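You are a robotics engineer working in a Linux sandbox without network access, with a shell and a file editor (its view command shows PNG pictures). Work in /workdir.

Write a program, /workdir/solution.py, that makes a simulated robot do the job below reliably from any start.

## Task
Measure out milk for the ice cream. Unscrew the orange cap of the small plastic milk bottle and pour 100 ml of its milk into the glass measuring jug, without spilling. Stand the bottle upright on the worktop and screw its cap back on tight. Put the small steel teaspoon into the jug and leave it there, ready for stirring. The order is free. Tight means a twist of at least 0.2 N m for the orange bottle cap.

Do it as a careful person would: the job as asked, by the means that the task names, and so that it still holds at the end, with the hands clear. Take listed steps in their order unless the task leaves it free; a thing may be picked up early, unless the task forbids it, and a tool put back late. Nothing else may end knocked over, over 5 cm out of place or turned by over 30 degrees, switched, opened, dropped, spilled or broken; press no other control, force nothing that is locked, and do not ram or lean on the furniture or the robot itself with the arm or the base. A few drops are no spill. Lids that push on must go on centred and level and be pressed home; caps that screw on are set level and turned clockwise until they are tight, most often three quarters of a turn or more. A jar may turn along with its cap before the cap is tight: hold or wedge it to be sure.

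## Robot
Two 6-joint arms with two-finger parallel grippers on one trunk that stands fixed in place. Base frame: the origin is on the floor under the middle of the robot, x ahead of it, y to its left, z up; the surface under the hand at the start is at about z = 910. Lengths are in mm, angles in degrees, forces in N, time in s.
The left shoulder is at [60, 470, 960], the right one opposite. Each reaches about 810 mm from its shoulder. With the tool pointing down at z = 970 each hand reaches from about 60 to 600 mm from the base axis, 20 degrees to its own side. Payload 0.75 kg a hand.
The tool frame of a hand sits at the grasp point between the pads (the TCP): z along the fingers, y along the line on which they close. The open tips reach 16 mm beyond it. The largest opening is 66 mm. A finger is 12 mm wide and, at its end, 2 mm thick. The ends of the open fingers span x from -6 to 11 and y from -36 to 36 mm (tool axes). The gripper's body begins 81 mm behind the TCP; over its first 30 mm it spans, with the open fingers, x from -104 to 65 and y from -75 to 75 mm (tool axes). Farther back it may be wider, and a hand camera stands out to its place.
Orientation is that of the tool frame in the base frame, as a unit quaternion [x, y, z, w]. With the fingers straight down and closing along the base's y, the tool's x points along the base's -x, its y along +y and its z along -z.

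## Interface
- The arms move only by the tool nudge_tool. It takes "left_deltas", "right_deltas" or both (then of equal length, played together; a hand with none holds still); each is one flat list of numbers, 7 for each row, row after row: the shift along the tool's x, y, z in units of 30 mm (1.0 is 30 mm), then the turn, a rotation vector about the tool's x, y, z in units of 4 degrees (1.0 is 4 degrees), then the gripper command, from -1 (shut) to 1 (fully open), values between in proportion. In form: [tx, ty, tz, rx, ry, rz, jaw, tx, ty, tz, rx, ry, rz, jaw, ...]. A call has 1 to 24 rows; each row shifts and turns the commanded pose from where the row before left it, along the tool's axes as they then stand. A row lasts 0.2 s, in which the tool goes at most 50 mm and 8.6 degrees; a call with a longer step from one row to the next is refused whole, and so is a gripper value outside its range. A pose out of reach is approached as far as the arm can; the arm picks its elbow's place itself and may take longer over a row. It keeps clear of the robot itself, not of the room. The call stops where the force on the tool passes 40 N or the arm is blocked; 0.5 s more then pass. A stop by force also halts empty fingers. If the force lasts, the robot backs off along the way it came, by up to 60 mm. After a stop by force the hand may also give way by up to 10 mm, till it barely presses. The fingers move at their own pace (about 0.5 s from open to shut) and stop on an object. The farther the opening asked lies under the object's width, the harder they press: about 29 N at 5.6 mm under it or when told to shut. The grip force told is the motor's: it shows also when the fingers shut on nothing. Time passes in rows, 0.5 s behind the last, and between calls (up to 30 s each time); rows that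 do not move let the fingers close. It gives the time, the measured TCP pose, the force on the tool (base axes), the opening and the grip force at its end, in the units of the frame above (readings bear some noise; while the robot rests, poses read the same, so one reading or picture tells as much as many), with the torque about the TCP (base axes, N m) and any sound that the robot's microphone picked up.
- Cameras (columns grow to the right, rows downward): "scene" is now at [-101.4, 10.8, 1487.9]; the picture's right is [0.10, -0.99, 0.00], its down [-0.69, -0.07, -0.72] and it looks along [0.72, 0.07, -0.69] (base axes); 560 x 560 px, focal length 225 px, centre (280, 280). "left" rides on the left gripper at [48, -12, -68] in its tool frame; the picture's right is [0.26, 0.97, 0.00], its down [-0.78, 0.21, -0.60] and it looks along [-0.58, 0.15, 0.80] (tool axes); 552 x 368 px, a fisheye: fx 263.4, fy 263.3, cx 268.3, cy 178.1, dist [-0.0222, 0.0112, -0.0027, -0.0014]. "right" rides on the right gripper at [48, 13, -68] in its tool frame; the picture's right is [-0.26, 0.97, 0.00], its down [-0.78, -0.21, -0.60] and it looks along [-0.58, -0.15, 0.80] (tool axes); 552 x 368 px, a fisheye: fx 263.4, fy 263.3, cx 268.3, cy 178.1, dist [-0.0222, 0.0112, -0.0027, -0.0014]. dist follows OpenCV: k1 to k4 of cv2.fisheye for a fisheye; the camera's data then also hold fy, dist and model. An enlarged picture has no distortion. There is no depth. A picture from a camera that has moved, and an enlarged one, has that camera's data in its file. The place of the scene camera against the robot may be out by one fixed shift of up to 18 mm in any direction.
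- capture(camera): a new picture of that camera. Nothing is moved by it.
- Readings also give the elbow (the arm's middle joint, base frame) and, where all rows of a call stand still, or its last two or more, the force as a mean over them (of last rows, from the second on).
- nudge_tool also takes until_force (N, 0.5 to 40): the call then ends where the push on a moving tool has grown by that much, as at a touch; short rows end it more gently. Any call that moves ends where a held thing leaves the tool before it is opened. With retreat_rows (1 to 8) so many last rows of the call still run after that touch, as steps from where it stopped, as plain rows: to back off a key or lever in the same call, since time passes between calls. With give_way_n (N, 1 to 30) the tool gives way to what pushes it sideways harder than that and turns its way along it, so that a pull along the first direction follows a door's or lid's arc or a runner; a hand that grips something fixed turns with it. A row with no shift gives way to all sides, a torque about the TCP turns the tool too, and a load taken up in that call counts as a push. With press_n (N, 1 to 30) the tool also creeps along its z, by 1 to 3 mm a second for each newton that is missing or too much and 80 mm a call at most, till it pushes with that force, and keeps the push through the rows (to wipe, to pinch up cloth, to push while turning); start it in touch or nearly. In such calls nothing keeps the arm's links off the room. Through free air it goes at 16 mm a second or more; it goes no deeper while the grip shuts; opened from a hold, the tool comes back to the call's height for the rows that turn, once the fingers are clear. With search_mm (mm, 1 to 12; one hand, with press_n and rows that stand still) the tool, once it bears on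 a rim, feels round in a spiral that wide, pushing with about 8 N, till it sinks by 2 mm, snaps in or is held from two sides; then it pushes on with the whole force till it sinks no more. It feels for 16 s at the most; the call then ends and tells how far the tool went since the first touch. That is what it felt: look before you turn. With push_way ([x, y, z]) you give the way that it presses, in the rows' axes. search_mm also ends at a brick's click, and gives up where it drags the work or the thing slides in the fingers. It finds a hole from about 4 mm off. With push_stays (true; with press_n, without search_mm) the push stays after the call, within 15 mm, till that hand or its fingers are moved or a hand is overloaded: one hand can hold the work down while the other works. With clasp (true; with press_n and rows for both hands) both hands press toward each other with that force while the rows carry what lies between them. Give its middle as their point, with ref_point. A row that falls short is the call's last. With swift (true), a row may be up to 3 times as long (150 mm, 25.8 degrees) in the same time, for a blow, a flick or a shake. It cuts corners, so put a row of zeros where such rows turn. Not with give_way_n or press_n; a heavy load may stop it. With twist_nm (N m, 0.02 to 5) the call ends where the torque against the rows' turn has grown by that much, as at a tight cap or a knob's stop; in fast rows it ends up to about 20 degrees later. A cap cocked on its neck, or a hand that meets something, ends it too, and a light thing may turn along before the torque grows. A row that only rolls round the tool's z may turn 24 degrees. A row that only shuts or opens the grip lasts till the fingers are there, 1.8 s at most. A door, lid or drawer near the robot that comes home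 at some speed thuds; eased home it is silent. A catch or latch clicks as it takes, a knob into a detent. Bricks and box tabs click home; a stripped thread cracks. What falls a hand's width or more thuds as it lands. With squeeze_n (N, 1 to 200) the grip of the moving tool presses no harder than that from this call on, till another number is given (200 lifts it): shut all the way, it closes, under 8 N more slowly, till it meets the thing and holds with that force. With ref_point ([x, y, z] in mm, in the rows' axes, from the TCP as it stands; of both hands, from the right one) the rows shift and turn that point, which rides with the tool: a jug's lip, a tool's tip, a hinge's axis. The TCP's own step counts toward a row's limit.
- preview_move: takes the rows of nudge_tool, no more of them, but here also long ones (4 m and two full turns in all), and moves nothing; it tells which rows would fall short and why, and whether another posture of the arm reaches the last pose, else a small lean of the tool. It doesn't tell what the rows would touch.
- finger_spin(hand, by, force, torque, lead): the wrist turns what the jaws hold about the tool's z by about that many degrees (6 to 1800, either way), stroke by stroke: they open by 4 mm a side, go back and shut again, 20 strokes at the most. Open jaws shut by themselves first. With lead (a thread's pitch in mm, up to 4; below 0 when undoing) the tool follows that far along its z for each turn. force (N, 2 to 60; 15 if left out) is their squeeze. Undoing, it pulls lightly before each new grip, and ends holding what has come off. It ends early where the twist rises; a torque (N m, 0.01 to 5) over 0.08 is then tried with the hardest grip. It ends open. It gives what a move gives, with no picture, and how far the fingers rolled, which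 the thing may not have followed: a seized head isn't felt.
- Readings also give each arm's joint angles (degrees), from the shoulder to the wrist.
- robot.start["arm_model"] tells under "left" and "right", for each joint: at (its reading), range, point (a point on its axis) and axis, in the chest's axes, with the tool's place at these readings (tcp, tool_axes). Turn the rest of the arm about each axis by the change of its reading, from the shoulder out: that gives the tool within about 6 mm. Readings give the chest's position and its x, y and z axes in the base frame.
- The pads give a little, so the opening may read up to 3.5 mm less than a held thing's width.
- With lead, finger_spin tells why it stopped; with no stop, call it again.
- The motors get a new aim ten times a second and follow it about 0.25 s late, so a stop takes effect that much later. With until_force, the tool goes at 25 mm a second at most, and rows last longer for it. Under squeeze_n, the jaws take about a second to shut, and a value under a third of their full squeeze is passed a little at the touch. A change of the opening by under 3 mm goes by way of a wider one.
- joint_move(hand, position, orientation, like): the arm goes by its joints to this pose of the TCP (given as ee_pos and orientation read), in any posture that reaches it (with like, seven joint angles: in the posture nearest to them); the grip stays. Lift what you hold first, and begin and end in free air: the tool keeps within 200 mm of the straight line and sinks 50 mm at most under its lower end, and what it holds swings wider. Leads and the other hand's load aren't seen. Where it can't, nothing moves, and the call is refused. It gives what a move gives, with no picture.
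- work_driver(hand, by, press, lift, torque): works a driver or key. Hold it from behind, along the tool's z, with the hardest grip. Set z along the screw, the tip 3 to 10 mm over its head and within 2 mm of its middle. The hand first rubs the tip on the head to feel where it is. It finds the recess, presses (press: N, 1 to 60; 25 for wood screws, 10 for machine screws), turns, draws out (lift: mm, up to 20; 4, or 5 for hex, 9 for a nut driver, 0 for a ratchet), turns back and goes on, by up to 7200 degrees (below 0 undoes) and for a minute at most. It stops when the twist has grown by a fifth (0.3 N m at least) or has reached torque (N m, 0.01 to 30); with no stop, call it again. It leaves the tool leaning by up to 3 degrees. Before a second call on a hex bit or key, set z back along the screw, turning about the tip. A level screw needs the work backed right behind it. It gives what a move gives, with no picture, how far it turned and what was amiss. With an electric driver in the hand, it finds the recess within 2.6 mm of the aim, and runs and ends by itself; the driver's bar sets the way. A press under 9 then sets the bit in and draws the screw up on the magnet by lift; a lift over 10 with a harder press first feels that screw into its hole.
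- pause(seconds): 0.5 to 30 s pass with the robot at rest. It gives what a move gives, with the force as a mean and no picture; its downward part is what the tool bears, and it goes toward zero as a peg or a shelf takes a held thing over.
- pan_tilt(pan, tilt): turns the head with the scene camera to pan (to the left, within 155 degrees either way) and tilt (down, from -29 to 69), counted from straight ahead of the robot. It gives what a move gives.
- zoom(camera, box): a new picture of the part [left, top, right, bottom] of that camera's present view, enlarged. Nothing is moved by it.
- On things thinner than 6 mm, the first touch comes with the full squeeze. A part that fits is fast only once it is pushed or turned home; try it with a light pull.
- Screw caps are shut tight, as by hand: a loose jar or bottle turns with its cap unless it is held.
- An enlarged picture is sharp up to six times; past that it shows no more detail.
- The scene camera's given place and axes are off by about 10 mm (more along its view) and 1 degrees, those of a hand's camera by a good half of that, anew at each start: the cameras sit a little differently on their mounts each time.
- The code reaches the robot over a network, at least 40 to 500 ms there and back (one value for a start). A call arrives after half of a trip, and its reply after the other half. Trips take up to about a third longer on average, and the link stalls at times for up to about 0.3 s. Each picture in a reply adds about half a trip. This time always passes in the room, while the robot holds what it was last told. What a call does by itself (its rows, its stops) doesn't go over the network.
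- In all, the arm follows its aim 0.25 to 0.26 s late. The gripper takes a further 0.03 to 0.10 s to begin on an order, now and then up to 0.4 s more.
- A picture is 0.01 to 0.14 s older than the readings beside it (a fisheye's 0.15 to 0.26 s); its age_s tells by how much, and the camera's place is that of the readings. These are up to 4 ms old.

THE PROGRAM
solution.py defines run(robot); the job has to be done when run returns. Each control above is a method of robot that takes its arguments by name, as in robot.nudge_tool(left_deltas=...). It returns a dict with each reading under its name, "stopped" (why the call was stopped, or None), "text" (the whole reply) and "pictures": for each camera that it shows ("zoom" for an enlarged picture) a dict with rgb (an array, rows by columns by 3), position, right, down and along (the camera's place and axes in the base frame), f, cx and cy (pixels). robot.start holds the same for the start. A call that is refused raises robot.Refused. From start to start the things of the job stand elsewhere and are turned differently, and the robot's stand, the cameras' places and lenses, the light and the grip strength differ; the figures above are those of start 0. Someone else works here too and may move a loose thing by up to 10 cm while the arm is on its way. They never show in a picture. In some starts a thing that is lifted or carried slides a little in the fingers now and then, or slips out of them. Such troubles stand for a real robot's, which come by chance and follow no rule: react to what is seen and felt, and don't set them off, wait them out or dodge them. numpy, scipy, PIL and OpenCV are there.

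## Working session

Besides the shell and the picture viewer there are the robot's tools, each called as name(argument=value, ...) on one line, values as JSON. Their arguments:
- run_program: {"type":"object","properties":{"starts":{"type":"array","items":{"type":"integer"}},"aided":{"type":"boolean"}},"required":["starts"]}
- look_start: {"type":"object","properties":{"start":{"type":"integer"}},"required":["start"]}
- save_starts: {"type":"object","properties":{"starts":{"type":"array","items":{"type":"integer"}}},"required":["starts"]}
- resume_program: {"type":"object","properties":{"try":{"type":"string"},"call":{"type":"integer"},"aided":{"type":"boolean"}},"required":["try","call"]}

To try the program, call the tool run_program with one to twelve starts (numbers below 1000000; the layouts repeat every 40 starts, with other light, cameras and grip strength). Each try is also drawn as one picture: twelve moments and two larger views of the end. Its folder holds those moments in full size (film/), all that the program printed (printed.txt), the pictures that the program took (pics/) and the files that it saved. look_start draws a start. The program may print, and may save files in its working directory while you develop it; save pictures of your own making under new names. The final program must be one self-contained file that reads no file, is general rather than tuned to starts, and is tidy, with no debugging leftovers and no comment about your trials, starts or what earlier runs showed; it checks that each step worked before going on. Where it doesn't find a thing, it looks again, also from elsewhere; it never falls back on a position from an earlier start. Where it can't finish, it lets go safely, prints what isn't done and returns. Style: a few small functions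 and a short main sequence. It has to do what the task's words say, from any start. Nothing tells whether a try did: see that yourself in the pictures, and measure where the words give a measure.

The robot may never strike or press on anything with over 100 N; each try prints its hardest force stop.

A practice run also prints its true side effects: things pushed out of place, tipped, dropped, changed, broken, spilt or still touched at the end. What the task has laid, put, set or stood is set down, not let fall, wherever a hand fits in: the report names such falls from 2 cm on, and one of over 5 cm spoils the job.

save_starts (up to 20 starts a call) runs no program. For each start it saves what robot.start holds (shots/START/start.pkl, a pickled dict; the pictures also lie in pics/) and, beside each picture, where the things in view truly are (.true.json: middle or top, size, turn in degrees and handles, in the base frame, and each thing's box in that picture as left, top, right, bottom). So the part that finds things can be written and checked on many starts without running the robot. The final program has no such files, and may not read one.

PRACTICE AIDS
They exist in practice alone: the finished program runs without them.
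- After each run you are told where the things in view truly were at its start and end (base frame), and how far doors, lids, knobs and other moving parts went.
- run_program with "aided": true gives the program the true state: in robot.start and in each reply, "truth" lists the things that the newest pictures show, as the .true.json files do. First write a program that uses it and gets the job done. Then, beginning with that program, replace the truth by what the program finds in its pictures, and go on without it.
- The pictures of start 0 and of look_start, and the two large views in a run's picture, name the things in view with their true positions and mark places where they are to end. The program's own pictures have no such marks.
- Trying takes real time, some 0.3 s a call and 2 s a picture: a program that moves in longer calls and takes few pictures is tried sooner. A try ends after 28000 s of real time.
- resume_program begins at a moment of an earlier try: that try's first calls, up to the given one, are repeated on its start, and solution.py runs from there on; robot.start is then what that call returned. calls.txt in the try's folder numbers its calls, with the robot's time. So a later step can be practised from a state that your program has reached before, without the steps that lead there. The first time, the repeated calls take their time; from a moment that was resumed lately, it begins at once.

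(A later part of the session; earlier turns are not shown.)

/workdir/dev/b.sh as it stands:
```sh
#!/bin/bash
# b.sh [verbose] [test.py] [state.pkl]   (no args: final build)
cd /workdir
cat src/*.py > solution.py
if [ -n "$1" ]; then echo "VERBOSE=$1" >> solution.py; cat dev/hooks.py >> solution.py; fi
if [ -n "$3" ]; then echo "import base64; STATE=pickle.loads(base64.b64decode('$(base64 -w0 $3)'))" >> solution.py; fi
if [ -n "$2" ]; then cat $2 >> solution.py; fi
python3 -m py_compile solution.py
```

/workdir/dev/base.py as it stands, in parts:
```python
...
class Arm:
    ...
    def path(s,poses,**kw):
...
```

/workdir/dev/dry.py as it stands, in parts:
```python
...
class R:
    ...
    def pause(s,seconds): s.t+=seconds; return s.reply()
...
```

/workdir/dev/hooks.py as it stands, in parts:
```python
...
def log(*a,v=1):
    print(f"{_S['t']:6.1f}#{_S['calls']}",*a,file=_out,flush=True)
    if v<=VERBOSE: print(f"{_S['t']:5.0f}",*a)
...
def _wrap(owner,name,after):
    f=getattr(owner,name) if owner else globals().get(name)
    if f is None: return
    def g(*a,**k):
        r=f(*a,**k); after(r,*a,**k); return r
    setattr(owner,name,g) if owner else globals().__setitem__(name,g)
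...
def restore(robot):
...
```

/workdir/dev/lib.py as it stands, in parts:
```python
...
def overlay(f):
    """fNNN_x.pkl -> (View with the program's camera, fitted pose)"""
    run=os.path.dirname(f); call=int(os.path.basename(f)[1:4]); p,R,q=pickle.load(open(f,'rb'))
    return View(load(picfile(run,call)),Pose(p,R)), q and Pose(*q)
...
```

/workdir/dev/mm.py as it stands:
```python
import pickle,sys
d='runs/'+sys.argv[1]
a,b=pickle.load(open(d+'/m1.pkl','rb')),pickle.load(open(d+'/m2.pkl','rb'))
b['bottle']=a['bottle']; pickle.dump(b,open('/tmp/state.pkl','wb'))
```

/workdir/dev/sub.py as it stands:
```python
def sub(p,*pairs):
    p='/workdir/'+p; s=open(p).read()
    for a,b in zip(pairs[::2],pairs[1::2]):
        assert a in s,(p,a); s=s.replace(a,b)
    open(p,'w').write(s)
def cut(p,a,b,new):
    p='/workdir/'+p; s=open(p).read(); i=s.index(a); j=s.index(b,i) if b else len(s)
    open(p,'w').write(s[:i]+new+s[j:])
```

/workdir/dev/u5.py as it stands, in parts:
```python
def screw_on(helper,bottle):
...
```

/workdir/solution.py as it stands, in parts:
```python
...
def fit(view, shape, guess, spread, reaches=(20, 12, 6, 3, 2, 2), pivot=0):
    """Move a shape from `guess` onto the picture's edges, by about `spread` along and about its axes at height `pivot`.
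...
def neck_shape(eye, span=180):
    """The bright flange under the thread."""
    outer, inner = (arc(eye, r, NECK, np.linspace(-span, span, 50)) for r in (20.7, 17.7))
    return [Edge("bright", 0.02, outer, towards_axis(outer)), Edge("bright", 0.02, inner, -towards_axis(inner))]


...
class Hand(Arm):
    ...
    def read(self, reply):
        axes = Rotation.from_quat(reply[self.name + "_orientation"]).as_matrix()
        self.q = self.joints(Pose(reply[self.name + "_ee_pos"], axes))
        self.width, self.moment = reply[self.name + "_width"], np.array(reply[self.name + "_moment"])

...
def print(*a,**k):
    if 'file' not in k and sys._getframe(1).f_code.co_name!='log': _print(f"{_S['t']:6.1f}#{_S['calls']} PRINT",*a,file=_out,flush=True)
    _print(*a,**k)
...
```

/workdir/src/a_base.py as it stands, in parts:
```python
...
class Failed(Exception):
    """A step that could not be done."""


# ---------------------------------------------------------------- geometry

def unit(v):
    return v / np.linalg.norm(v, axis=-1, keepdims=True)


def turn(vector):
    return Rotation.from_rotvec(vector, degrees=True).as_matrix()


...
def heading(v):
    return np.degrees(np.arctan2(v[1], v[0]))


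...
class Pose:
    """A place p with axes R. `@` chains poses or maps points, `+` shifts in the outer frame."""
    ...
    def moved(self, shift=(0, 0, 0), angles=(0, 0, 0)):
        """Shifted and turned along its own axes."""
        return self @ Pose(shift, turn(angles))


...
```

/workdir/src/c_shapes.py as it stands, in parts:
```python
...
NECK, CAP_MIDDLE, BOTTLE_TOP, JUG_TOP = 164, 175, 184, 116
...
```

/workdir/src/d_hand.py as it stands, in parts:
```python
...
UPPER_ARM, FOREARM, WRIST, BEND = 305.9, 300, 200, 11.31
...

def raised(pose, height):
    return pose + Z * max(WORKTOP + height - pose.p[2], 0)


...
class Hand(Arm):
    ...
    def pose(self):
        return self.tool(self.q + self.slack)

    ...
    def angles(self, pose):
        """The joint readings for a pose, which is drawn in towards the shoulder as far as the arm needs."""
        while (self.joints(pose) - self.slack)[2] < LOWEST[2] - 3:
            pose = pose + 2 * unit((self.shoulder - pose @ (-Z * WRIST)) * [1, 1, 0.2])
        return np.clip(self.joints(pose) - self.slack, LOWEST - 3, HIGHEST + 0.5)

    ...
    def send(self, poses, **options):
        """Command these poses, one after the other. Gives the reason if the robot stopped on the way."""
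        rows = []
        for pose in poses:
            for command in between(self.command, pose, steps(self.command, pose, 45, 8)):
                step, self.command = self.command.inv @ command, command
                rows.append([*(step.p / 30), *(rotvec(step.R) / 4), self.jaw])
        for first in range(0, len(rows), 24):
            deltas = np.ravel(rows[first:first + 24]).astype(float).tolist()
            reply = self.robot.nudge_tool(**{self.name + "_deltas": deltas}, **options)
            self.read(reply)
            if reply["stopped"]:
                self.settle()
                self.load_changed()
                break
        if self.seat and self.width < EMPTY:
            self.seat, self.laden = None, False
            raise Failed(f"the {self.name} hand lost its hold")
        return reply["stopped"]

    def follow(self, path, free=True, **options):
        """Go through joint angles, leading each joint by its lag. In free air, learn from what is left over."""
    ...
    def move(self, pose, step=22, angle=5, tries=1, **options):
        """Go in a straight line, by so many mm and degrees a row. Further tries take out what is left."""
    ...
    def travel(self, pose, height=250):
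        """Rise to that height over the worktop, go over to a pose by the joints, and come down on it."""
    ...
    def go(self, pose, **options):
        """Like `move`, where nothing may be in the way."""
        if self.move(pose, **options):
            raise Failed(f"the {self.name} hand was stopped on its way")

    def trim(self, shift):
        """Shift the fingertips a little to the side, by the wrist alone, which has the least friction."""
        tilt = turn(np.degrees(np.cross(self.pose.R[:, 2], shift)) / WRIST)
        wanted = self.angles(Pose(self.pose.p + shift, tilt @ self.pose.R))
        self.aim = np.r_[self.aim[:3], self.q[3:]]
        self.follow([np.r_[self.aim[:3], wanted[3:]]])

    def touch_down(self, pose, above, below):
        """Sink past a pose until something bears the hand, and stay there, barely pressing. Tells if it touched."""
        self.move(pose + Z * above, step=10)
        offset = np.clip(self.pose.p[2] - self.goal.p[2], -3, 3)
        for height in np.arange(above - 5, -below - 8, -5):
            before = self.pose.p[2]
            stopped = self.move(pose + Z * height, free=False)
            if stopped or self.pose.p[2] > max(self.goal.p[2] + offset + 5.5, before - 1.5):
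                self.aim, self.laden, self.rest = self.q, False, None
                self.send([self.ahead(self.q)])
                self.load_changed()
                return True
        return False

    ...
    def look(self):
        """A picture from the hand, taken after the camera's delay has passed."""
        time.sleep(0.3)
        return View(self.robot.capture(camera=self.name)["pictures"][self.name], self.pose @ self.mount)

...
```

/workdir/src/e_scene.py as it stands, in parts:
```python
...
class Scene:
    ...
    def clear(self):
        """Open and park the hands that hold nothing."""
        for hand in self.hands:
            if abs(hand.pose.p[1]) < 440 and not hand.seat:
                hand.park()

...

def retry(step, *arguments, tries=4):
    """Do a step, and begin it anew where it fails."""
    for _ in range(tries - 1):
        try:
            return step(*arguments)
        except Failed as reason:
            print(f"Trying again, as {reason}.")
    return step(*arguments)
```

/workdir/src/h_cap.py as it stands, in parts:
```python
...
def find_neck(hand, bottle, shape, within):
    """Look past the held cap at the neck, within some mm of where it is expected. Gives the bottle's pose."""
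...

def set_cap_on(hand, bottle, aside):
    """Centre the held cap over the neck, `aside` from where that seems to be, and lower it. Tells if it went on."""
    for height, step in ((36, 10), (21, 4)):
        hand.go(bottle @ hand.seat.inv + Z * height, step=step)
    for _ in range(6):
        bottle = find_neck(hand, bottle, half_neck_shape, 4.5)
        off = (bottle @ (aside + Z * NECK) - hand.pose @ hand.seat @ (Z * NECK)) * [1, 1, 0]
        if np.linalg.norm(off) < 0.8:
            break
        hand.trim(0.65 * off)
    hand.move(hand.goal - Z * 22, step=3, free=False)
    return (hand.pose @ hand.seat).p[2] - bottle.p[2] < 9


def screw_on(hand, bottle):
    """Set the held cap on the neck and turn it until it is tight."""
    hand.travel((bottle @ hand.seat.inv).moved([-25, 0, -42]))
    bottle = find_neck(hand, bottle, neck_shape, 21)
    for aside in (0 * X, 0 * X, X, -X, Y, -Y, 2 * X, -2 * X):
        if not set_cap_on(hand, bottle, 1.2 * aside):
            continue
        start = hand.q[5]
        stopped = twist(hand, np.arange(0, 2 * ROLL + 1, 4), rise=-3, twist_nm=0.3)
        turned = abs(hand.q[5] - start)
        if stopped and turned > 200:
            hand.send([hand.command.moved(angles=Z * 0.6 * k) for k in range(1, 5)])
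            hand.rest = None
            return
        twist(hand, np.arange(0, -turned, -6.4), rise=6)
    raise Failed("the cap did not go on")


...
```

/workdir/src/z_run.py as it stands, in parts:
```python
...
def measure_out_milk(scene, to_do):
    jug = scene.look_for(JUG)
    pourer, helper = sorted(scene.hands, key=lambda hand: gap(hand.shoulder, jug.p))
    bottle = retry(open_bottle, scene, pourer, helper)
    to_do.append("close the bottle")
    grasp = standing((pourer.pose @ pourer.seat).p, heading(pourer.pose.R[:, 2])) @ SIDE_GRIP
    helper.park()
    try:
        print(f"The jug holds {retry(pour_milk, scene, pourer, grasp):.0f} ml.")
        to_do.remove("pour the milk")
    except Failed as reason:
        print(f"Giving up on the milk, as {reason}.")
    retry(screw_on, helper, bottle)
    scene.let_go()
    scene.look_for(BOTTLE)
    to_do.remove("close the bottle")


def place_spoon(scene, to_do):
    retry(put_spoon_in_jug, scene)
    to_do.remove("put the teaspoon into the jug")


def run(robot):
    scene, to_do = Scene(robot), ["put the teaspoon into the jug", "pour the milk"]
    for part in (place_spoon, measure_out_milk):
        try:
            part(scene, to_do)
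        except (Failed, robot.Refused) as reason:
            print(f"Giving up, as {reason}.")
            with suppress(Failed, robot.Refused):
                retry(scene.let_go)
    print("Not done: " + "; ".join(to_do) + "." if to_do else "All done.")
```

resume_program(try="042_start105", call=252, aided=true)

```text
start 105: the program ran to its end; ended at 495 s after 21 calls; force stops 0; side effects: small milk is still touched; small milk/cap is still touched; picture: runs/044_start105/film.png
truly, at the start (base frame, mm): small milk bottle middle [597.0, -138.0, 1000.0], turned -32.0 degrees; glass measuring jug middle [626.0, 64.0, 968.0], turned -95.0 degrees; quartz worktop top [630.0, -40.0, 910.0], turned -90.0 degrees; teaspoon middle [404.0, 44.0, 917.0], turned 53.0 degrees; steel pot middle [661.0, 466.0, 1000.0], turned -64.0 degrees; top left drawer unit drawer middle [472.0, 622.0, 779.0], slid to 0.0 (shut 0.0, open 475.0); orange bottle cap middle [597.0, -138.0, 1085.0], turned -32.0 degrees
truly, at the end (base frame, mm): small milk bottle middle [359.0, -131.0, 1000.0], turned -14.0 degrees; glass measuring jug middle [623.0, 65.0, 968.0], turned -97.0 degrees; quartz worktop top [630.0, -40.0, 910.0], turned -90.0 degrees; teaspoon middle [619.0, 30.0, 958.0], turned 136.0 degrees; orange bottle cap middle [362.0, -122.0, 1112.0], turned -52.0 degrees; latex finger cot middle [766.0, 1.0, 916.0], turned -28.0 degrees
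truly, parts that move: top left drawer unit drawer slides from 0 (shut) to 475 (open) mm: 0 at the start, 0 to 0 on the way, 0 at the end
  479 0 q [0. 0. 0. 0. 0.] c [0. 0. 0. 0. 0.] p [0. 0. 0.] F [28.  1. 15.]
  479 [-0.3  -2.6   1.71  0.56 -1.27 -0.15]
  480 null q [-0.01 -0.13  0.28  0.   -0.15] c [0. 0. 0. 0. 0.] p [-0.28 -0.11 -0.29] F [28.  1. 15.]
  481 null q [-0.02 -0.16  0.32  0.   -0.16] c [0. 0. 0. 0. 0.] p [-0.35 -0.18 -0.29] F [27.  1. 14.]
  484 pause q [-0.04 -0.18  0.31  0.   -0.14] c [0. 0. 0. 0. 0.] p [-0.51 -0.31 -0.09] F [22.  1. 11.]
  485 [-2, 0] q [-0.06 -0.24  0.39 -0.01  0.42] c [0.   0.   0.   0.09 1.15] p [-2.72 -0.48 -0.  ] F [17. -1.  6.]
  486 [2, 0] q [-0.05 -0.13  0.25 -0.1  -0.06] c [ 0.    0.    0.    0.07 -0.14] p [-0.54 -0.73 -0.2 ] F [16. -1.  7.]
  487 [-2, 0] q [-0.03 -0.43  0.79 -0.15  0.03] c [ 0.    0.    0.   -0.02  1.23] p [-2.5  -0.7  -0.39] F [25. -1. 11.]
  488 [2, 0] q [-0.07 -0.56  0.98 -0.1  -1.34] c [ 0.    0.    0.   -0.07 -0.54] p [ 1.6  -0.88 -0.25] F [25.  1. 14.]
  489 [0, 2] q [-0.04 -0.43  0.77  0.3  -1.52] c [-0.    0.    0.    0.63 -1.33] p [ 2.92  0.64 -0.22] F [13. -0.  5.]
  490 [0, -2] q [-0.06 -0.45  0.99 -0.4  -2.23] c [ 0.    0.    0.   -0.35 -1.52] p [ 5.01 -1.79 -1.06] F [19. -0.  9.]
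  491 [0, 2] q [-0.06 -0.61  1.17  0.32 -2.88] c [-0.    0.    0.    0.42 -2.23] p [ 6.55  0.57 -0.58] F [9. 1. 2.]
  492 [-1, 0] q [-0.08 -0.55  0.98  0.43 -2.42] c [ 0.    0.    0.    0.53 -1.68] p [ 5.43  0.8  -0.29] F [-4.  1. -9.]
  493 [-1, 0] q [-0.1  -0.56  0.73  0.55 -1.81] c [-0.    0.    0.    0.64 -1.27] p [3.65 1.   1.  ] F [ -6.  -1. -10.]
  494 [1, 0] q [-0.1  -0.63  0.73  0.8  -2.2 ] c [-0.    0.    0.    0.76 -1.9 ] p [4.78 1.84 1.63] F [10.  1.  4.]
  495 [1, 0] q [-0.08 -0.71  0.83  0.83 -2.37] c [ 0.    0.    0.    1.01 -2.27] p [5.01 2.03 1.84] F [ 5.  0. -0.]
```

```bash
cd /workdir && cat > dev/v3.py <<'E'
def leaned(pose, shift):
    return Pose(pose.p + shift, turn(np.degrees(np.cross(pose.R[:, 2], shift)) / WRIST) @ pose.R)
def test(robot):
    S=restore(robot); scene=S['scene']; bottle=S['bottle']; h=[k for k in scene.hands if k.seat and k.width<45][0]
    def tr():
        T=_S['truth']; c,bo=T['orange bottle cap'],T['small milk bottle']
        return (np.subtract(c['centre'],bo['centre'])-Z*85).astype(int),c['tilt'],bo['tilt']
    h.travel((bottle@h.seat.inv).moved([-25,0,-42])); bottle=find_neck(h,bottle,neck_shape,21)
    for aside in (3*X,-3*Y,-3*X+2*Y,0*X):
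        for height, step in ((36, 10), (21, 4)): h.go(bottle @ h.seat.inv + Z * height, step=step)
        seq=[]
        for _ in range(5):
            bottle = find_neck(h, bottle, half_neck_shape, 4.5)
            off = (bottle @ (Z * NECK) + aside - h.pose @ h.seat @ (Z * NECK)) * [1, 1, 0]; seq.append(off[:2])
            if np.linalg.norm(off) < 0.8: break
            h.move(leaned(h.goal,.7*off),free=False)
        ht=lambda:round(((h.pose @ h.seat)@(Z*NECK))[2] - bottle.p[2]-NECK,1)
        log(aside,*seq,'h',ht(),*tr(),v=0)
        h.move(h.goal - Z * (ht()-8), step=3, free=False); h.look(); log('  down',ht(),*tr(),v=0)
        g=h.goal
        for r0 in (1,2.5,4,5.5):
            if ht()<12: break
            h.follow([h.angles(leaned(g,turn(Z*a)@X*(r0+1.5*a/360))) for a in range(0,360,24)],free=False); h.look(); log('  spiral',r0,ht(),*tr(),v=0)
        h.move(g,free=False); h.move(g-Z*9,step=3,free=False); h.look(); log('  end',ht(),*tr(),v=0)
E
dev/b.sh 0 dev/v3.py /tmp/state.pkl
```

```text
(no output)
```

resume_program(try="042_start105", call=252, aided=true)

```text
start 105: the program ran to its end; ended at 616 s after 103 calls; force stops 0; side effects: small milk is still touched; small milk/cap is still touched; picture: runs/045_start105/film.png
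truly, at the start (base frame, mm): small milk bottle middle [597.0, -138.0, 1000.0], turned -32.0 degrees; glass measuring jug middle [626.0, 64.0, 968.0], turned -95.0 degrees; quartz worktop top [630.0, -40.0, 910.0], turned -90.0 degrees; teaspoon middle [404.0, 44.0, 917.0], turned 53.0 degrees; steel pot middle [661.0, 466.0, 1000.0], turned -64.0 degrees; top left drawer unit drawer middle [472.0, 622.0, 779.0], slid to 0.0 (shut 0.0, open 475.0); orange bottle cap middle [597.0, -138.0, 1085.0], turned -32.0 degrees
truly, at the end (base frame, mm): small milk bottle middle [358.0, -130.0, 1001.0], turned -14.0 degrees; glass measuring jug middle [623.0, 65.0, 968.0], turned -97.0 degrees; quartz worktop top [630.0, -40.0, 910.0], turned -90.0 degrees; teaspoon middle [619.0, 30.0, 958.0], turned 136.0 degrees; orange bottle cap middle [359.0, -131.0, 1088.0], turned -51.0 degrees; latex finger cot middle [766.0, 1.0, 916.0], turned -28.0 degrees
truly, parts that move: top left drawer unit drawer slides from 0 (shut) to 475 (open) mm: 0 at the start, 0 to 0 on the way, 0 at the end
  488 [3. 0. 0.] [ 1.8 -0.8] [0.  1.1] [0.3 0.9] [ 0.3 -1.4] [-0.2  0.3] h 21.7 [ 3  1 20] 3 0
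  492   down 15.9 [ 3  1 14] 1 0
  496   spiral 1 16.3 [ 2  0 14] 2 0
  501   spiral 2.5 15.1 [ 2 -1 13] 2 1
  505   spiral 4 14.1 [ 4 -1 11] 2 2
  510   spiral 5.5 15.1 [ 4 -1 13] 2 3
  513   end 4.9 [1 0 2] 1 1
  525 [-0. -3. -0.] [-0.6 -1.9] [1.3 0.9] [0.6 0.7] [0.3 0.7] h 21.4 [ 0 -3 21] 1 0
  528   down 15.9 [ 1 -2 14] 1 0
  533   spiral 1 16.4 [ 3 -3 15] 1 0
  538   spiral 2.5 16.9 [ 5 -5 15] 1 0
  542   spiral 4 16.6 [ 4 -5 15] 2 0
  547   spiral 5.5 16.8 [-1 -5 14] 1 2
  550   end 15.8 [-3 -4 13] 2 1
  556 [-3.  2.  0.] [-2.1  3. ] [ 0.1 -0.1] h 21.2 [-1  3 19] 1 1
  560   down 16.5 [-3  1 14] 1 1
  564   spiral 1 16.1 [-2 -2 14] 0 1
  569   spiral 2.5 15.9 [ 1 -4 14] 1 0
  573   spiral 4 15.3 [ 2 -2 13] 1 1
  578   spiral 5.5 13.8 [ 4 -1 11] 1 2
  581   end 4.4 [1 0 3] 1 1
  591 [0. 0. 0.] [-3.7  0.5] [1.1 1.4] [-0.7 -0. ] h 22.8 [ 1  0 22] 1 1
  594   down 16.3 [ 2  0 15] 1 1
  599   spiral 1 15.6 [ 1 -2 13] 0 1
  603   spiral 2.5 14.1 [ 2 -2 11] 0 1
  608   spiral 4 14.5 [ 3 -2 12] 1 2
  612   spiral 5.5 14.6 [ 4 -2 12] 1 3
  616   end 4.7 [ 1 -1  2] 1 1
```

```bash
cd /workdir && cat > dev/v4.py <<'E'
def leaned(pose, shift):
    return Pose(pose.p + shift, turn(np.degrees(np.cross(pose.R[:, 2], shift)) / WRIST) @ pose.R)
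def test(robot):
    S=restore(robot); scene=S['scene']; bottle=S['bottle']; h=[k for k in scene.hands if k.seat and k.width<45][0]
    h.travel((bottle@h.seat.inv).moved([-25,0,-42])); bottle=find_neck(h,bottle,neck_shape,21)
    R=turn(Z*heading(bottle.p-h.shoulder)); bottle=bottle+R@[0,-h.side*48,0]
    cap=lambda:(h.pose@h.seat@(Z*166)-bottle@(Z*166))@R
    for mode in ('line','shoulder','elbow'):
      for trims in ([[1.5,1],[1,0]],[[-1.5,-1],[-1,0]]):
        for height, step in ((36, 10), (21, 4)): h.go(bottle @ h.seat.inv + Z * height, step=step)
        p=cap(); out=[]
        for d in trims: h.move(leaned(h.goal,R@[*d,0]),free=False); out.append((cap()-p)[:2]); p=cap()
        out.append('|')
        for k in range(4):
            if mode=='line': h.move(h.goal-Z*2.5,free=False)
            else: h.follow([h.aim+np.eye(6)[1 if mode=='shoulder' else 2]*(.32 if mode=='shoulder' else .52)],free=False)
            out.append(cap()-p)
        log(mode,*out,v=0)
E
dev/b.sh 0 dev/v4.py /tmp/state.pkl
```

```text
(no output)
```

resume_program(try="042_start105", call=252)

```text
start 105: the program ran to its end; ended at 531 s after 53 calls; force stops 0; side effects: small milk is still touched; small milk/cap is still touched; picture: runs/046_start105/film.png
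truly, at the start (base frame, mm): small milk bottle middle [597.0, -138.0, 1000.0], turned -32.0 degrees; glass measuring jug middle [626.0, 64.0, 968.0], turned -95.0 degrees; quartz worktop top [630.0, -40.0, 910.0], turned -90.0 degrees; teaspoon middle [404.0, 44.0, 917.0], turned 53.0 degrees; steel pot middle [661.0, 466.0, 1000.0], turned -64.0 degrees; top left drawer unit drawer middle [472.0, 622.0, 779.0], slid to 0.0 (shut 0.0, open 475.0); orange bottle cap middle [597.0, -138.0, 1085.0], turned -32.0 degrees
truly, at the end (base frame, mm): small milk bottle middle [359.0, -131.0, 1000.0], turned -14.0 degrees; glass measuring jug middle [623.0, 65.0, 968.0], turned -97.0 degrees; quartz worktop top [630.0, -40.0, 910.0], turned -90.0 degrees; teaspoon middle [619.0, 30.0, 958.0], turned 136.0 degrees; orange bottle cap middle [392.0, -166.0, 1098.0], turned -51.0 degrees; latex finger cot middle [766.0, 1.0, 916.0], turned -28.0 degrees
truly, parts that move: top left drawer unit drawer slides from 0 (shut) to 475 (open) mm: 0 at the start, 0 to 0 on the way, 0 at the end
  486 line [-0.1 -0.1] [1.9 0.8] | [ 1.2 -0.  -2.1] [ 0.7 -0.2 -4.6] [ 1.6 -0.2 -7.5] [ 0.8 -0.3 -9.9]
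  495 line [-2.9 -0.8] [-2.4 -0.6] | [ 2.1 -0.6  0. ] [ 3.1 -0.8 -4.1] [ 3.3 -1.  -7.1] [  2.2  -0.9 -10.2]
  504 shoulder [ 1.2 -0.3] [ 0.6 -0.1] | [ 0.6  0.7 -3.6] [ 1.5  0.7 -8.8] [ 1.7  0.7 -9.2] [  2.8   0.3 -14.9]
  513 shoulder [-2.8 -0.4] [-3.   0.3] | [ 0.9 -0.8 -6.7] [  2.4  -0.4 -11. ] [  2.6  -0.5 -11.1] [  3.3  -1.4 -14.9]
  522 elbow [0. 0.] [0.5 0.9] | [ 1.5 -0.  -0.5] [ 0.6  0.8 -2.9] [-0.2  0.8 -4.5] [-1.4  1.1 -7.3]
  531 elbow [-1.4 -0.4] [-1.9 -0.6] | [-1.5  0.1 -1.6] [-3.3  0.6 -5. ] [-5.1  0.6 -4.6] [-5.6  0.8 -7.2]
```

```bash
cd /workdir && cat dev/lib.py | head -40; dev/b.sh; cat > /tmp/z.py <<'E'
import sys,glob,re; sys.path.insert(0,'/workdir/dev'); sys.path.insert(0,'/workdir')
from lib import *
from solution import *
np.set_printoptions(precision=1,suppress=True)
for d in sorted(glob.glob('runs/042_*')):
    out=[]
    for f in sorted(glob.glob(d+'/f*neck_shape.pkl'))[:5]:
        v,p=overlay(f); sh=half_neck_shape if 'half' in f else neck_shape
        q,s=fit(v,sh,p,(3,3,4,.01,.01,.01),(12,6,3,3)); out.append(round(q.p[2]-p.p[2],1))
    print(d,out,re.findall(r'set_cap_on (\w+) \[.* ([-\d.]+) *\]',open(d+'/log.txt').read())[-4:])
E
python3 /tmp/z.py
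```

```text
import glob,json,pickle,os,sys
for _f in sorted(glob.glob('/workdir/src/[a-c]_*.py')): exec(open(_f).read())
np.set_printoptions(precision=2,suppress=True,linewidth=200)
def load(f):
    p=json.load(open(f.replace('.png','.json'))); p['rgb']=cv2.imread(f)[...,::-1].copy(); return p
def draw(v,shape,p,size=400,zoom=2):
    im=cv2.resize(v.rgb,None,fx=zoom,fy=zoom,interpolation=cv2.INTER_CUBIC)
    if p is None: return cv2.resize(im,(size,size))
    U=np.concatenate([v.project(p@e.points) for e in shape(p.inv@v.camera.p)])*zoom
    for u in U: cv2.circle(im,tuple(np.clip(u,-9999,9999).astype(int)),1,(255,0,255),-1)
    U=np.clip(U,0,im.shape[1::-1]); c=(U.max(0)+U.min(0))/2; h=int(np.ptp(U,axis=0).max()*1.15)+10
    return cv2.resize(cv2.getRectSubPix(im,(h,h),tuple(map(float,c))),(size,size),interpolation=cv2.INTER_AREA)
def sheet(ims,cols,name='/tmp/a.png'):
    ims=list(ims)+[ims[0]*0]*(-len(ims)%cols); cv2.imwrite(name,np.vstack([np.hstack(ims[i:i+cols]) for i in range(0,len(ims),cols)])[...,::-1])
def true_pose(t):
    n=t['name']; return standing(t['centre'],t['yaw']).moved([24 if 'jug' in n else -70 if 'spoon' in n else 0,0,0])
NAMES={'teaspoon':SPOON,'glass measuring jug':JUG,'small milk bottle':BOTTLE}
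def picfile(run,call):
    calls=[int(l.split()[0]) for l in open(f'{run}/calls.txt') if l.split()[-1] in('capture','zoom')]
    pics=sorted(f for f in glob.glob(f'{run}/pics/*.png') if not os.path.basename(f).startswith('000'))
    return pics[-len(calls):][max(i for i,c in enumerate(calls) if c<=call)] if len(pics)>=len(calls) else None
def overlay(f):
    """fNNN_x.pkl -> (View with the program's camera, fitted pose)"""
    run=os.path.dirname(f); call=int(os.path.basename(f)[1:4]); p,R,q=pickle.load(open(f,'rb'))
    return View(load(picfile(run,call)),Pose(p,R)), q and Pose(*q)
def plot(xs,curves,size=(700,420),lo=-1,hi=1):
    im=np.full((size[1],size[0],3),255,np.uint8); cols=[(0,0,0),(200,0,0),(0,150,0),(0,0,220),(200,140,0),(160,0,160),(0,160,160),(120,120,120)]
    px=lambda x:(np.asarray(x)-xs[0])/(xs[-1]-xs[0])*size[0]; py=lambda y:(hi-np.asarray(y))/(hi-lo)*size[1]
    for x in range(int(xs[0])+1,int(xs[-1])+1,2): cv2.line(im,(int(px(x)),0),(int(px(x)),size[1]),(225,225,225)); cv2.putText(im,str(x),(int(px(x)),size[1]-4),0,.4,(0,0,0))
    cv2.line(im,(0,int(py(0))),(size[0],int(py(0))),(150,150,150))
    for k,c in enumerate(curves): cv2.polylines(im,[np.int32(np.c_[px(xs),py(c)])],False,cols[k%8],1,cv2.LINE_AA)
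    return im
runs/042_start105 [np.float64(2.5), np.float64(1.9), np.float64(2.7), np.float64(1.5), np.float64(3.0)] [('False', '17.'), ('False', '11.2'), ('False', '16.5'), ('True', '4.5')]
runs/042_start106 [np.float64(0.1), np.float64(1.1), np.float64(0.8)] [('True', '3.9')]
runs/042_start110 [np.float64(1.0), np.float64(1.5), np.float64(1.1), np.float64(1.0), np.float64(0.8)] [('True', '4.2')]
runs/042_start112 [np.float64(0.6), np.float64(1.1)] [('True', '4.')]
runs/042_start115 [np.float64(1.9), np.float64(2.1), np.float64(2.0), np.float64(2.0), np.float64(2.1)] [('False', '14.3'), ('False', '14.8'), ('False', '11.5'), ('True', '5.6')]
runs/042_start135 [np.float64(-0.3), np.float64(0.8), np.float64(0.4), np.float64(1.0), np.float64(0.6)] [('False', '16.4'), ('False', '15.5'), ('True', '4.2')]
```

```bash
cd /workdir && cp -r src /tmp/src_042 && python3 - <<'E'
exec(open('dev/sub.py').read())
cut('src/h_cap.py','def set_cap_on','def screw_on','''def set_cap_on(hand, bottle, aside):
    """Centre the held cap over the neck, `aside` from where that seems to be, and lower it. Tells if it went on.

    For each correction the cap rises and comes down anew, as the joints repeat best when they keep their way.
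    """
    def height():
        return (hand.pose @ hand.seat).p[2] - bottle.p[2]

    target = bottle @ hand.seat.inv
    for _ in range(6):
        hand.go(target + Z * 32, step=8, free=False)
        hand.go(target + Z * 19, step=3, free=False)
        bottle = find_neck(hand, bottle, half_neck_shape, 4.5)
        off = (bottle @ (aside + Z * NECK) - hand.pose @ hand.seat @ (Z * NECK)) * [1, 1, 0]
        if np.linalg.norm(off) < 1:
            break
        target = swung(target, 0.7 * off)
    hand.move(hand.goal - Z * 13, step=3, free=False)
    if height() < 13.5:
        hand.move(hand.goal - Z * 8, step=3, free=False)
    return height() < 9


''')
sub('src/h_cap.py','''    for aside in (0 * X, 0 * X, X, -X, Y, -Y, 2 * X, -2 * X):
        if not set_cap_on(hand, bottle, 1.2 * aside):
''','''    for k in range(12):
        if not set_cap_on(hand, bottle, turn(Z * 137 * k) @ X * 0.8 * np.sqrt(k)):
''')
cut('src/d_hand.py','    def trim','    def touch_down','')
sub('src/d_hand.py','def raised(pose, height):','''def swung(pose, shift):
    """A tool's pose with the fingertips shifted a little to the side by the wrist, which has the least friction."""
    return Pose(pose.p + shift, turn(np.degrees(np.cross(pose.R[:, 2], shift)) / WRIST) @ pose.R)


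def raised(pose, height):''')
E
cat > dev/v5.py <<'E'
def test(robot):
    S=restore(robot); scene=S['scene']; bottle=S['bottle']; h=[k for k in scene.hands if k.seat and k.width<45][0]
    seq=[]
    def tr():
        T=_S['truth']; c,bo=T['orange bottle cap'],T['small milk bottle']
        return ((np.subtract(c['centre'],bo['centre'])-Z*85)@turn(Z*heading(h.pose.R[:,0]))).round(1),c['tilt'],bo['tilt']
    _wrap(None,'find_neck',lambda r,*a:(seq.append((h.pose@h.seat@(Z*NECK)-r@(Z*NECK))@turn(Z*heading(h.pose.R[:,0]))),_S.update(tr=tr())))
    h.travel((bottle@h.seat.inv).moved([-25,0,-42])); bottle=find_neck(h,bottle,neck_shape,21)
    for k in range(4):
        seq.clear(); set_cap_on(h,bottle,0*X); log('  ',*[s[:2] for s in seq[:-1]],seq[-1],'T',*_S['tr'],v=0)
E
dev/b.sh 0 dev/v5.py /tmp/state.pkl
```

```text
(no output)
```

resume_program(try="042_start105", call=252, aided=true)

```text
start 105: the program ran to its end; ended at 512 s after 32 calls; force stops 0; side effects: small milk is still touched; small milk/cap is still touched; picture: runs/047_start105/film.png
truly, at the start (base frame, mm): small milk bottle middle [597.0, -138.0, 1000.0], turned -32.0 degrees; glass measuring jug middle [626.0, 64.0, 968.0], turned -95.0 degrees; quartz worktop top [630.0, -40.0, 910.0], turned -90.0 degrees; teaspoon middle [404.0, 44.0, 917.0], turned 53.0 degrees; steel pot middle [661.0, 466.0, 1000.0], turned -64.0 degrees; top left drawer unit drawer middle [472.0, 622.0, 779.0], slid to 0.0 (shut 0.0, open 475.0); orange bottle cap middle [597.0, -138.0, 1085.0], turned -32.0 degrees
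truly, at the end (base frame, mm): small milk bottle middle [359.0, -130.0, 1000.0], turned -14.0 degrees; glass measuring jug middle [623.0, 65.0, 968.0], turned -97.0 degrees; quartz worktop top [630.0, -40.0, 910.0], turned -90.0 degrees; teaspoon middle [619.0, 30.0, 958.0], turned 136.0 degrees; orange bottle cap middle [359.0, -130.0, 1088.0], turned -51.0 degrees; latex finger cot middle [766.0, 1.0, 916.0], turned -28.0 degrees
truly, parts that move: top left drawer unit drawer slides from 0 (shut) to 475 (open) mm: 0 at the start, 0 to 0 on the way, 0 at the end
  489 r set_cap_on True [ 0.1 -0.6  5.1]
  489    [1.8 0.1] [ 0.1 -0.4 20.1] T [ 1.4  0.4 19. ] 4 0
  496 r set_cap_on False [ 2.7  1.6 16.3]
  496    [ 0.8 -0.  18.5] T [ 1.   1.7 17. ] 0 0
  504 r set_cap_on True [1.2 0.5 4.3]
  504    [ 0.5  0.4 18.7] T [ 0.5  0.9 17. ] 0 0
  512 r set_cap_on True [1.  0.9 4.3]
  512    [ 0.4  0.1 18.1] T [ 1.   1.7 17. ] 0 0
```

```bash
cd /workdir && python3 dev/mm.py 042_start115 && dev/b.sh 0 dev/v5.py /tmp/state.pkl
```

```text
(no output)
```

resume_program(try="042_start115", call=261, aided=true)

```text
start 115: the program ran to its end; ended at 520 s after 28 calls; force stops 0; side effects: small milk is still touched; small milk/cap is still touched; picture: runs/048_start115/film.png
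truly, at the start (base frame, mm): small milk bottle middle [569.0, -198.0, 1000.0], turned 53.0 degrees; glass measuring jug middle [635.0, -38.0, 968.0], turned 167.0 degrees; quartz worktop top [680.0, -90.0, 910.0], turned -90.0 degrees; teaspoon middle [430.0, 4.0, 917.0], turned -77.0 degrees; orange bottle cap middle [569.0, -198.0, 1085.0], turned 53.0 degrees; steel pot middle [711.0, 416.0, 1000.0], turned -64.0 degrees
truly, at the end (base frame, mm): small milk bottle middle [333.0, 130.0, 1000.0], turned 87.0 degrees; glass measuring jug middle [635.0, -38.0, 968.0], turned 167.0 degrees; quartz worktop top [680.0, -90.0, 910.0], turned -90.0 degrees; teaspoon middle [618.0, -34.0, 957.0], turned -167.0 degrees; orange bottle cap middle [333.0, 130.0, 1088.0], turned 50.0 degrees; short whisk middle [770.0, 278.0, 937.0], turned 2.0 degrees
truly, parts that move: left base cupboard door turns from 0 (shut) to 108 (open) degrees: 0 at the start, 0 to 0 on the way, 0 at the end; top left drawer unit drawer slides from 0 (shut) to 475 (open) mm: 0 at the start, 0 to 0 on the way, 0 at the end
  494 l set_cap_on True [ 1.3 -2.4  5. ]
  494    [-0.4 -0.3 19.9] T [-1.3 -0.6 18. ] 0 0
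  503 l set_cap_on True [ 0.8 -1.7  5. ]
  503    [ 0.4 -0.2 19.4] T [ 0.6 -1.3 17. ] 0 0
  512 l set_cap_on True [ 1.1 -1.5  5. ]
  512    [ 0.2 -0.2 19.9] T [ 0.  0. 18.] 0 0
  520 l set_cap_on True [ 0.8 -1.8  4.8]
  520    [ 0.1  0.1 19.6] T [-0.9  0.3 18. ] 0 0
```

```bash
cd /workdir && cat > dev/v6.py <<'E'
def test(robot):
    S=restore(robot); scene=S['scene']; bottle=S['bottle']; h=[k for k in scene.hands if k.seat and k.width<45][0]
    o=[k for k in scene.hands if k is not h][0]
    def tr():
        h.look(); T=_S['truth']; c,bo=T['orange bottle cap'],T['small milk bottle']; return c['yaw'],bo['yaw'],c['centre'][2]
    screw_on(h,bottle); log(tr(),v=0); q0=h.q[5]; out=[]
    def rd(): out.append((round(h.side*(h.q[5]-q0),1),float(h.moment[2])))
    h.read(robot.pause(seconds=1)); rd()
    for k in range(16):
        h.send([h.command.moved(angles=-Z*(1 if k<12 else 4))]); rd()
    log(' '.join(f'{a}:{b}' for a,b in out),tr(),v=0); out.clear()
    for k in range(22):
        h.send([h.command.moved(angles=Z*(4 if k<4 else 1))]); rd()
    log(' '.join(f'{a}:{b}' for a,b in out),tr(),v=0)
E
dev/b.sh 0 dev/v6.py /tmp/state.pkl
```

```text
(no output)
```

resume_program(try="042_start115", call=261, aided=true)

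```text
start 115: the program ran to its end; ended at 565 s after 64 calls; force stops 0; side effects: small milk is still touched; small milk/cap is still touched; picture: runs/049_start115/film.png
truly, at the start (base frame, mm): small milk bottle middle [569.0, -198.0, 1000.0], turned 53.0 degrees; glass measuring jug middle [635.0, -38.0, 968.0], turned 167.0 degrees; quartz worktop top [680.0, -90.0, 910.0], turned -90.0 degrees; teaspoon middle [430.0, 4.0, 917.0], turned -77.0 degrees; orange bottle cap middle [569.0, -198.0, 1085.0], turned 53.0 degrees; steel pot middle [711.0, 416.0, 1000.0], turned -64.0 degrees
truly, at the end (base frame, mm): small milk bottle middle [331.0, 131.0, 1001.0], turned 87.0 degrees; glass measuring jug middle [635.0, -38.0, 968.0], turned 167.0 degrees; quartz worktop top [680.0, -90.0, 910.0], turned -90.0 degrees; teaspoon middle [618.0, -34.0, 957.0], turned -167.0 degrees; orange bottle cap middle [331.0, 133.0, 1085.0], turned 138.0 degrees
truly, parts that move: top left drawer unit drawer slides from 0 (shut) to 475 (open) mm: 0 at the start, 0 to 0 on the way, 0 at the end
  504 l set_cap_on True [ 1.8 -0.9  5. ]
  523 tight [0.1 0.3 0.3]
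  523 (139.0, 87.0, 1085.0)
  542 0.0:0.27 0.0:0.22 -0.3:-0.1 -0.5:-0.23 -1.0:-0.36 -1.9:-0.47 -2.7:-0.43 -3.7:-0.43 -4.7:-0.47 -5.6:-0.43 -6.8:-0.42 -7.8:-0.48 -8.8:-0.38 -13.1:-0.33 -16.9:-0.27 -21.5:-0.21 -25.7:-0.13 (165.0, 88.0, 1085.0)
  564 -23.2:0.14 -19.7:0.2 -15.5:0.27 -12.0:0.31 -11.2:0.33 -10.0:0.34 -9.1:0.37 -8.1:0.41 -7.1:0.44 -6.3:0.41 -5.6:0.4 -4.2:0.42 -3.4:0.44 -2.3:0.41 -1.3:0.43 -0.2:0.41 0.3:0.55 0.9:0.62 1.9:0.73 2.8:0.7 3.5:0.73 4.7:0.81 (138.0, 87.0, 1085.0)
```

```bash
cd /workdir && grep -h -B3 "twist stopped" runs/03[0-9]_*/log.txt runs/04[0-9]_*/log.txt | grep -E " [lr] p=|twist stopped" | sed -E 's/.*q=\[(.*)\] F.*/q \1/' | awk '{print $0}' | cut -c1-90 | tail -30
```

```text
q   48   17   60    0  103 -109
 625.6#333 twist stopped in row 23 (left hand): -109.0 [ 0.3  0.3 -0.1]
q  50  23  51  -1 104 114
 413.1#251 twist stopped in row 22 (right hand) 114.0 [-0.3  0.2 -0. ]
q  52  21  55  -2 103 113
 461.0#262 twist stopped in row 23 (right hand) 113.0 [-0.2  0.3  0. ]
q  50  20  56  -1 104 114
 660.9#404 twist stopped in row 22 (right hand) 114.0 [-0.2  0.3  0. ]
q   48   19   58   -2  102 -107
 541.0#316 twist stopped in row 22 (left hand): -107.0 [0.3 0.4 0.1]
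q   49   25   48    4  108 -114
 514.7#316 twist stopped in row 23 (left hand): -114.0 [ 0.1  0.1 -0.5]
q  47  18  60   3 104 115
 470.5#273 twist stopped in row 23 (right hand) 115.0 [-0.   0.2 -0.1]
q   52   15   65    0   99 -113
 574.3#325 twist stopped in row 23 (left hand): -113.0 [-0.  -0.2 -0.2]
q   47   18   59    5  104 -110
 530.2#288 twist stopped in row 22 (left hand): -110.0 [0.2 0.  0.1]
q   52   15   65   -1   99 -116
 521.5#21 twist stopped in row 23 (left hand): -116.0 [ 0.  -0.1 -0.1]
```

```bash
cd /workdir && python3 - <<'E'
exec(open('dev/sub.py').read())
sub('src/h_cap.py','turned > 200','turned > 250')
sub('src/a_base.py','''    """A step that could not be done."""
''','''    """A step that could not be done."""


class Dropped(Exception):
    """A hand has lost what it held, so that it has to be picked up anew."""


MISHAPS = Failed, Dropped
''')
sub('src/d_hand.py','raise Failed(f"the {self.name} hand lost its hold")','raise Dropped(f"the {self.name} hand lost its hold")')
cut('src/e_scene.py','def retry',None,'''def retry(step, *arguments, after=Failed):
    """Do a step, and begin it anew up to three times where it fails."""
    for _ in range(3):
        try:
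            return step(*arguments)
        except after as reason:
            print(f"Trying again, as {reason}.")
    return step(*arguments)


''')
sub('src/z_run.py','retry(open_bottle, scene, pourer, helper)','retry(open_bottle, scene, pourer, helper, after=MISHAPS)',
 'retry(put_spoon_in_jug, scene)','retry(put_spoon_in_jug, scene, after=MISHAPS)',
 'except (Failed, robot.Refused) as reason','except (*MISHAPS, robot.Refused) as reason',
 '''suppress(Failed, robot.Refused):
                retry(scene.let_go)''','''suppress(*MISHAPS, robot.Refused):
                retry(scene.let_go, after=MISHAPS)''')
E
tail -c 200 src/e_scene.py | cat -A | tail -4; dev/b.sh; timeout 500 python3 dev/dry.py - "[0,1,2,3]" 2>&1 | tail; grep -l "lost its hold" runs/*/printed.txt; cat runs/*/printed.txt | grep -h "^Trying again\|^Giving" | sort | uniq -c; dev/b.sh 0
```

```text
            print(f"Trying again, as {reason}.")$
    return step(*arguments)$
$
$
0 135 349 {'arms': '13@screw_on'} 
The jug holds 96 ml.
All done.
1 133 337 {'jug': '2@stand_spoon', 'arms': '13@screw_on'} 
The jug holds 96 ml.
All done.
2 134 339 {'arms': '13@screw_on'} 
The jug holds 96 ml.
All done.
3 136 345 {'arms': '13@screw_on'} 
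      1 Giving up, as the teaspoon was not in the fingers.
      1 Trying again, as the bottle could not be lifted safely.
     10 Trying again, as the bottle slid in the fingers.
      4 Trying again, as the bottle was moved.
     15 Trying again, as the bottle was not where it had been.
      1 Trying again, as the bottle's neck was not seen.
      3 Trying again, as the cap caught on the rim.
      1 Trying again, as the cap did not go on.
      5 Trying again, as the hand did not see the teaspoon.
      3 Trying again, as the left hand did not see the jug.
      1 Trying again, as the left hand was stopped on its way.
      1 Trying again, as the right hand was stopped on its way.
      5 Trying again, as the teaspoon was not in the fingers.
```

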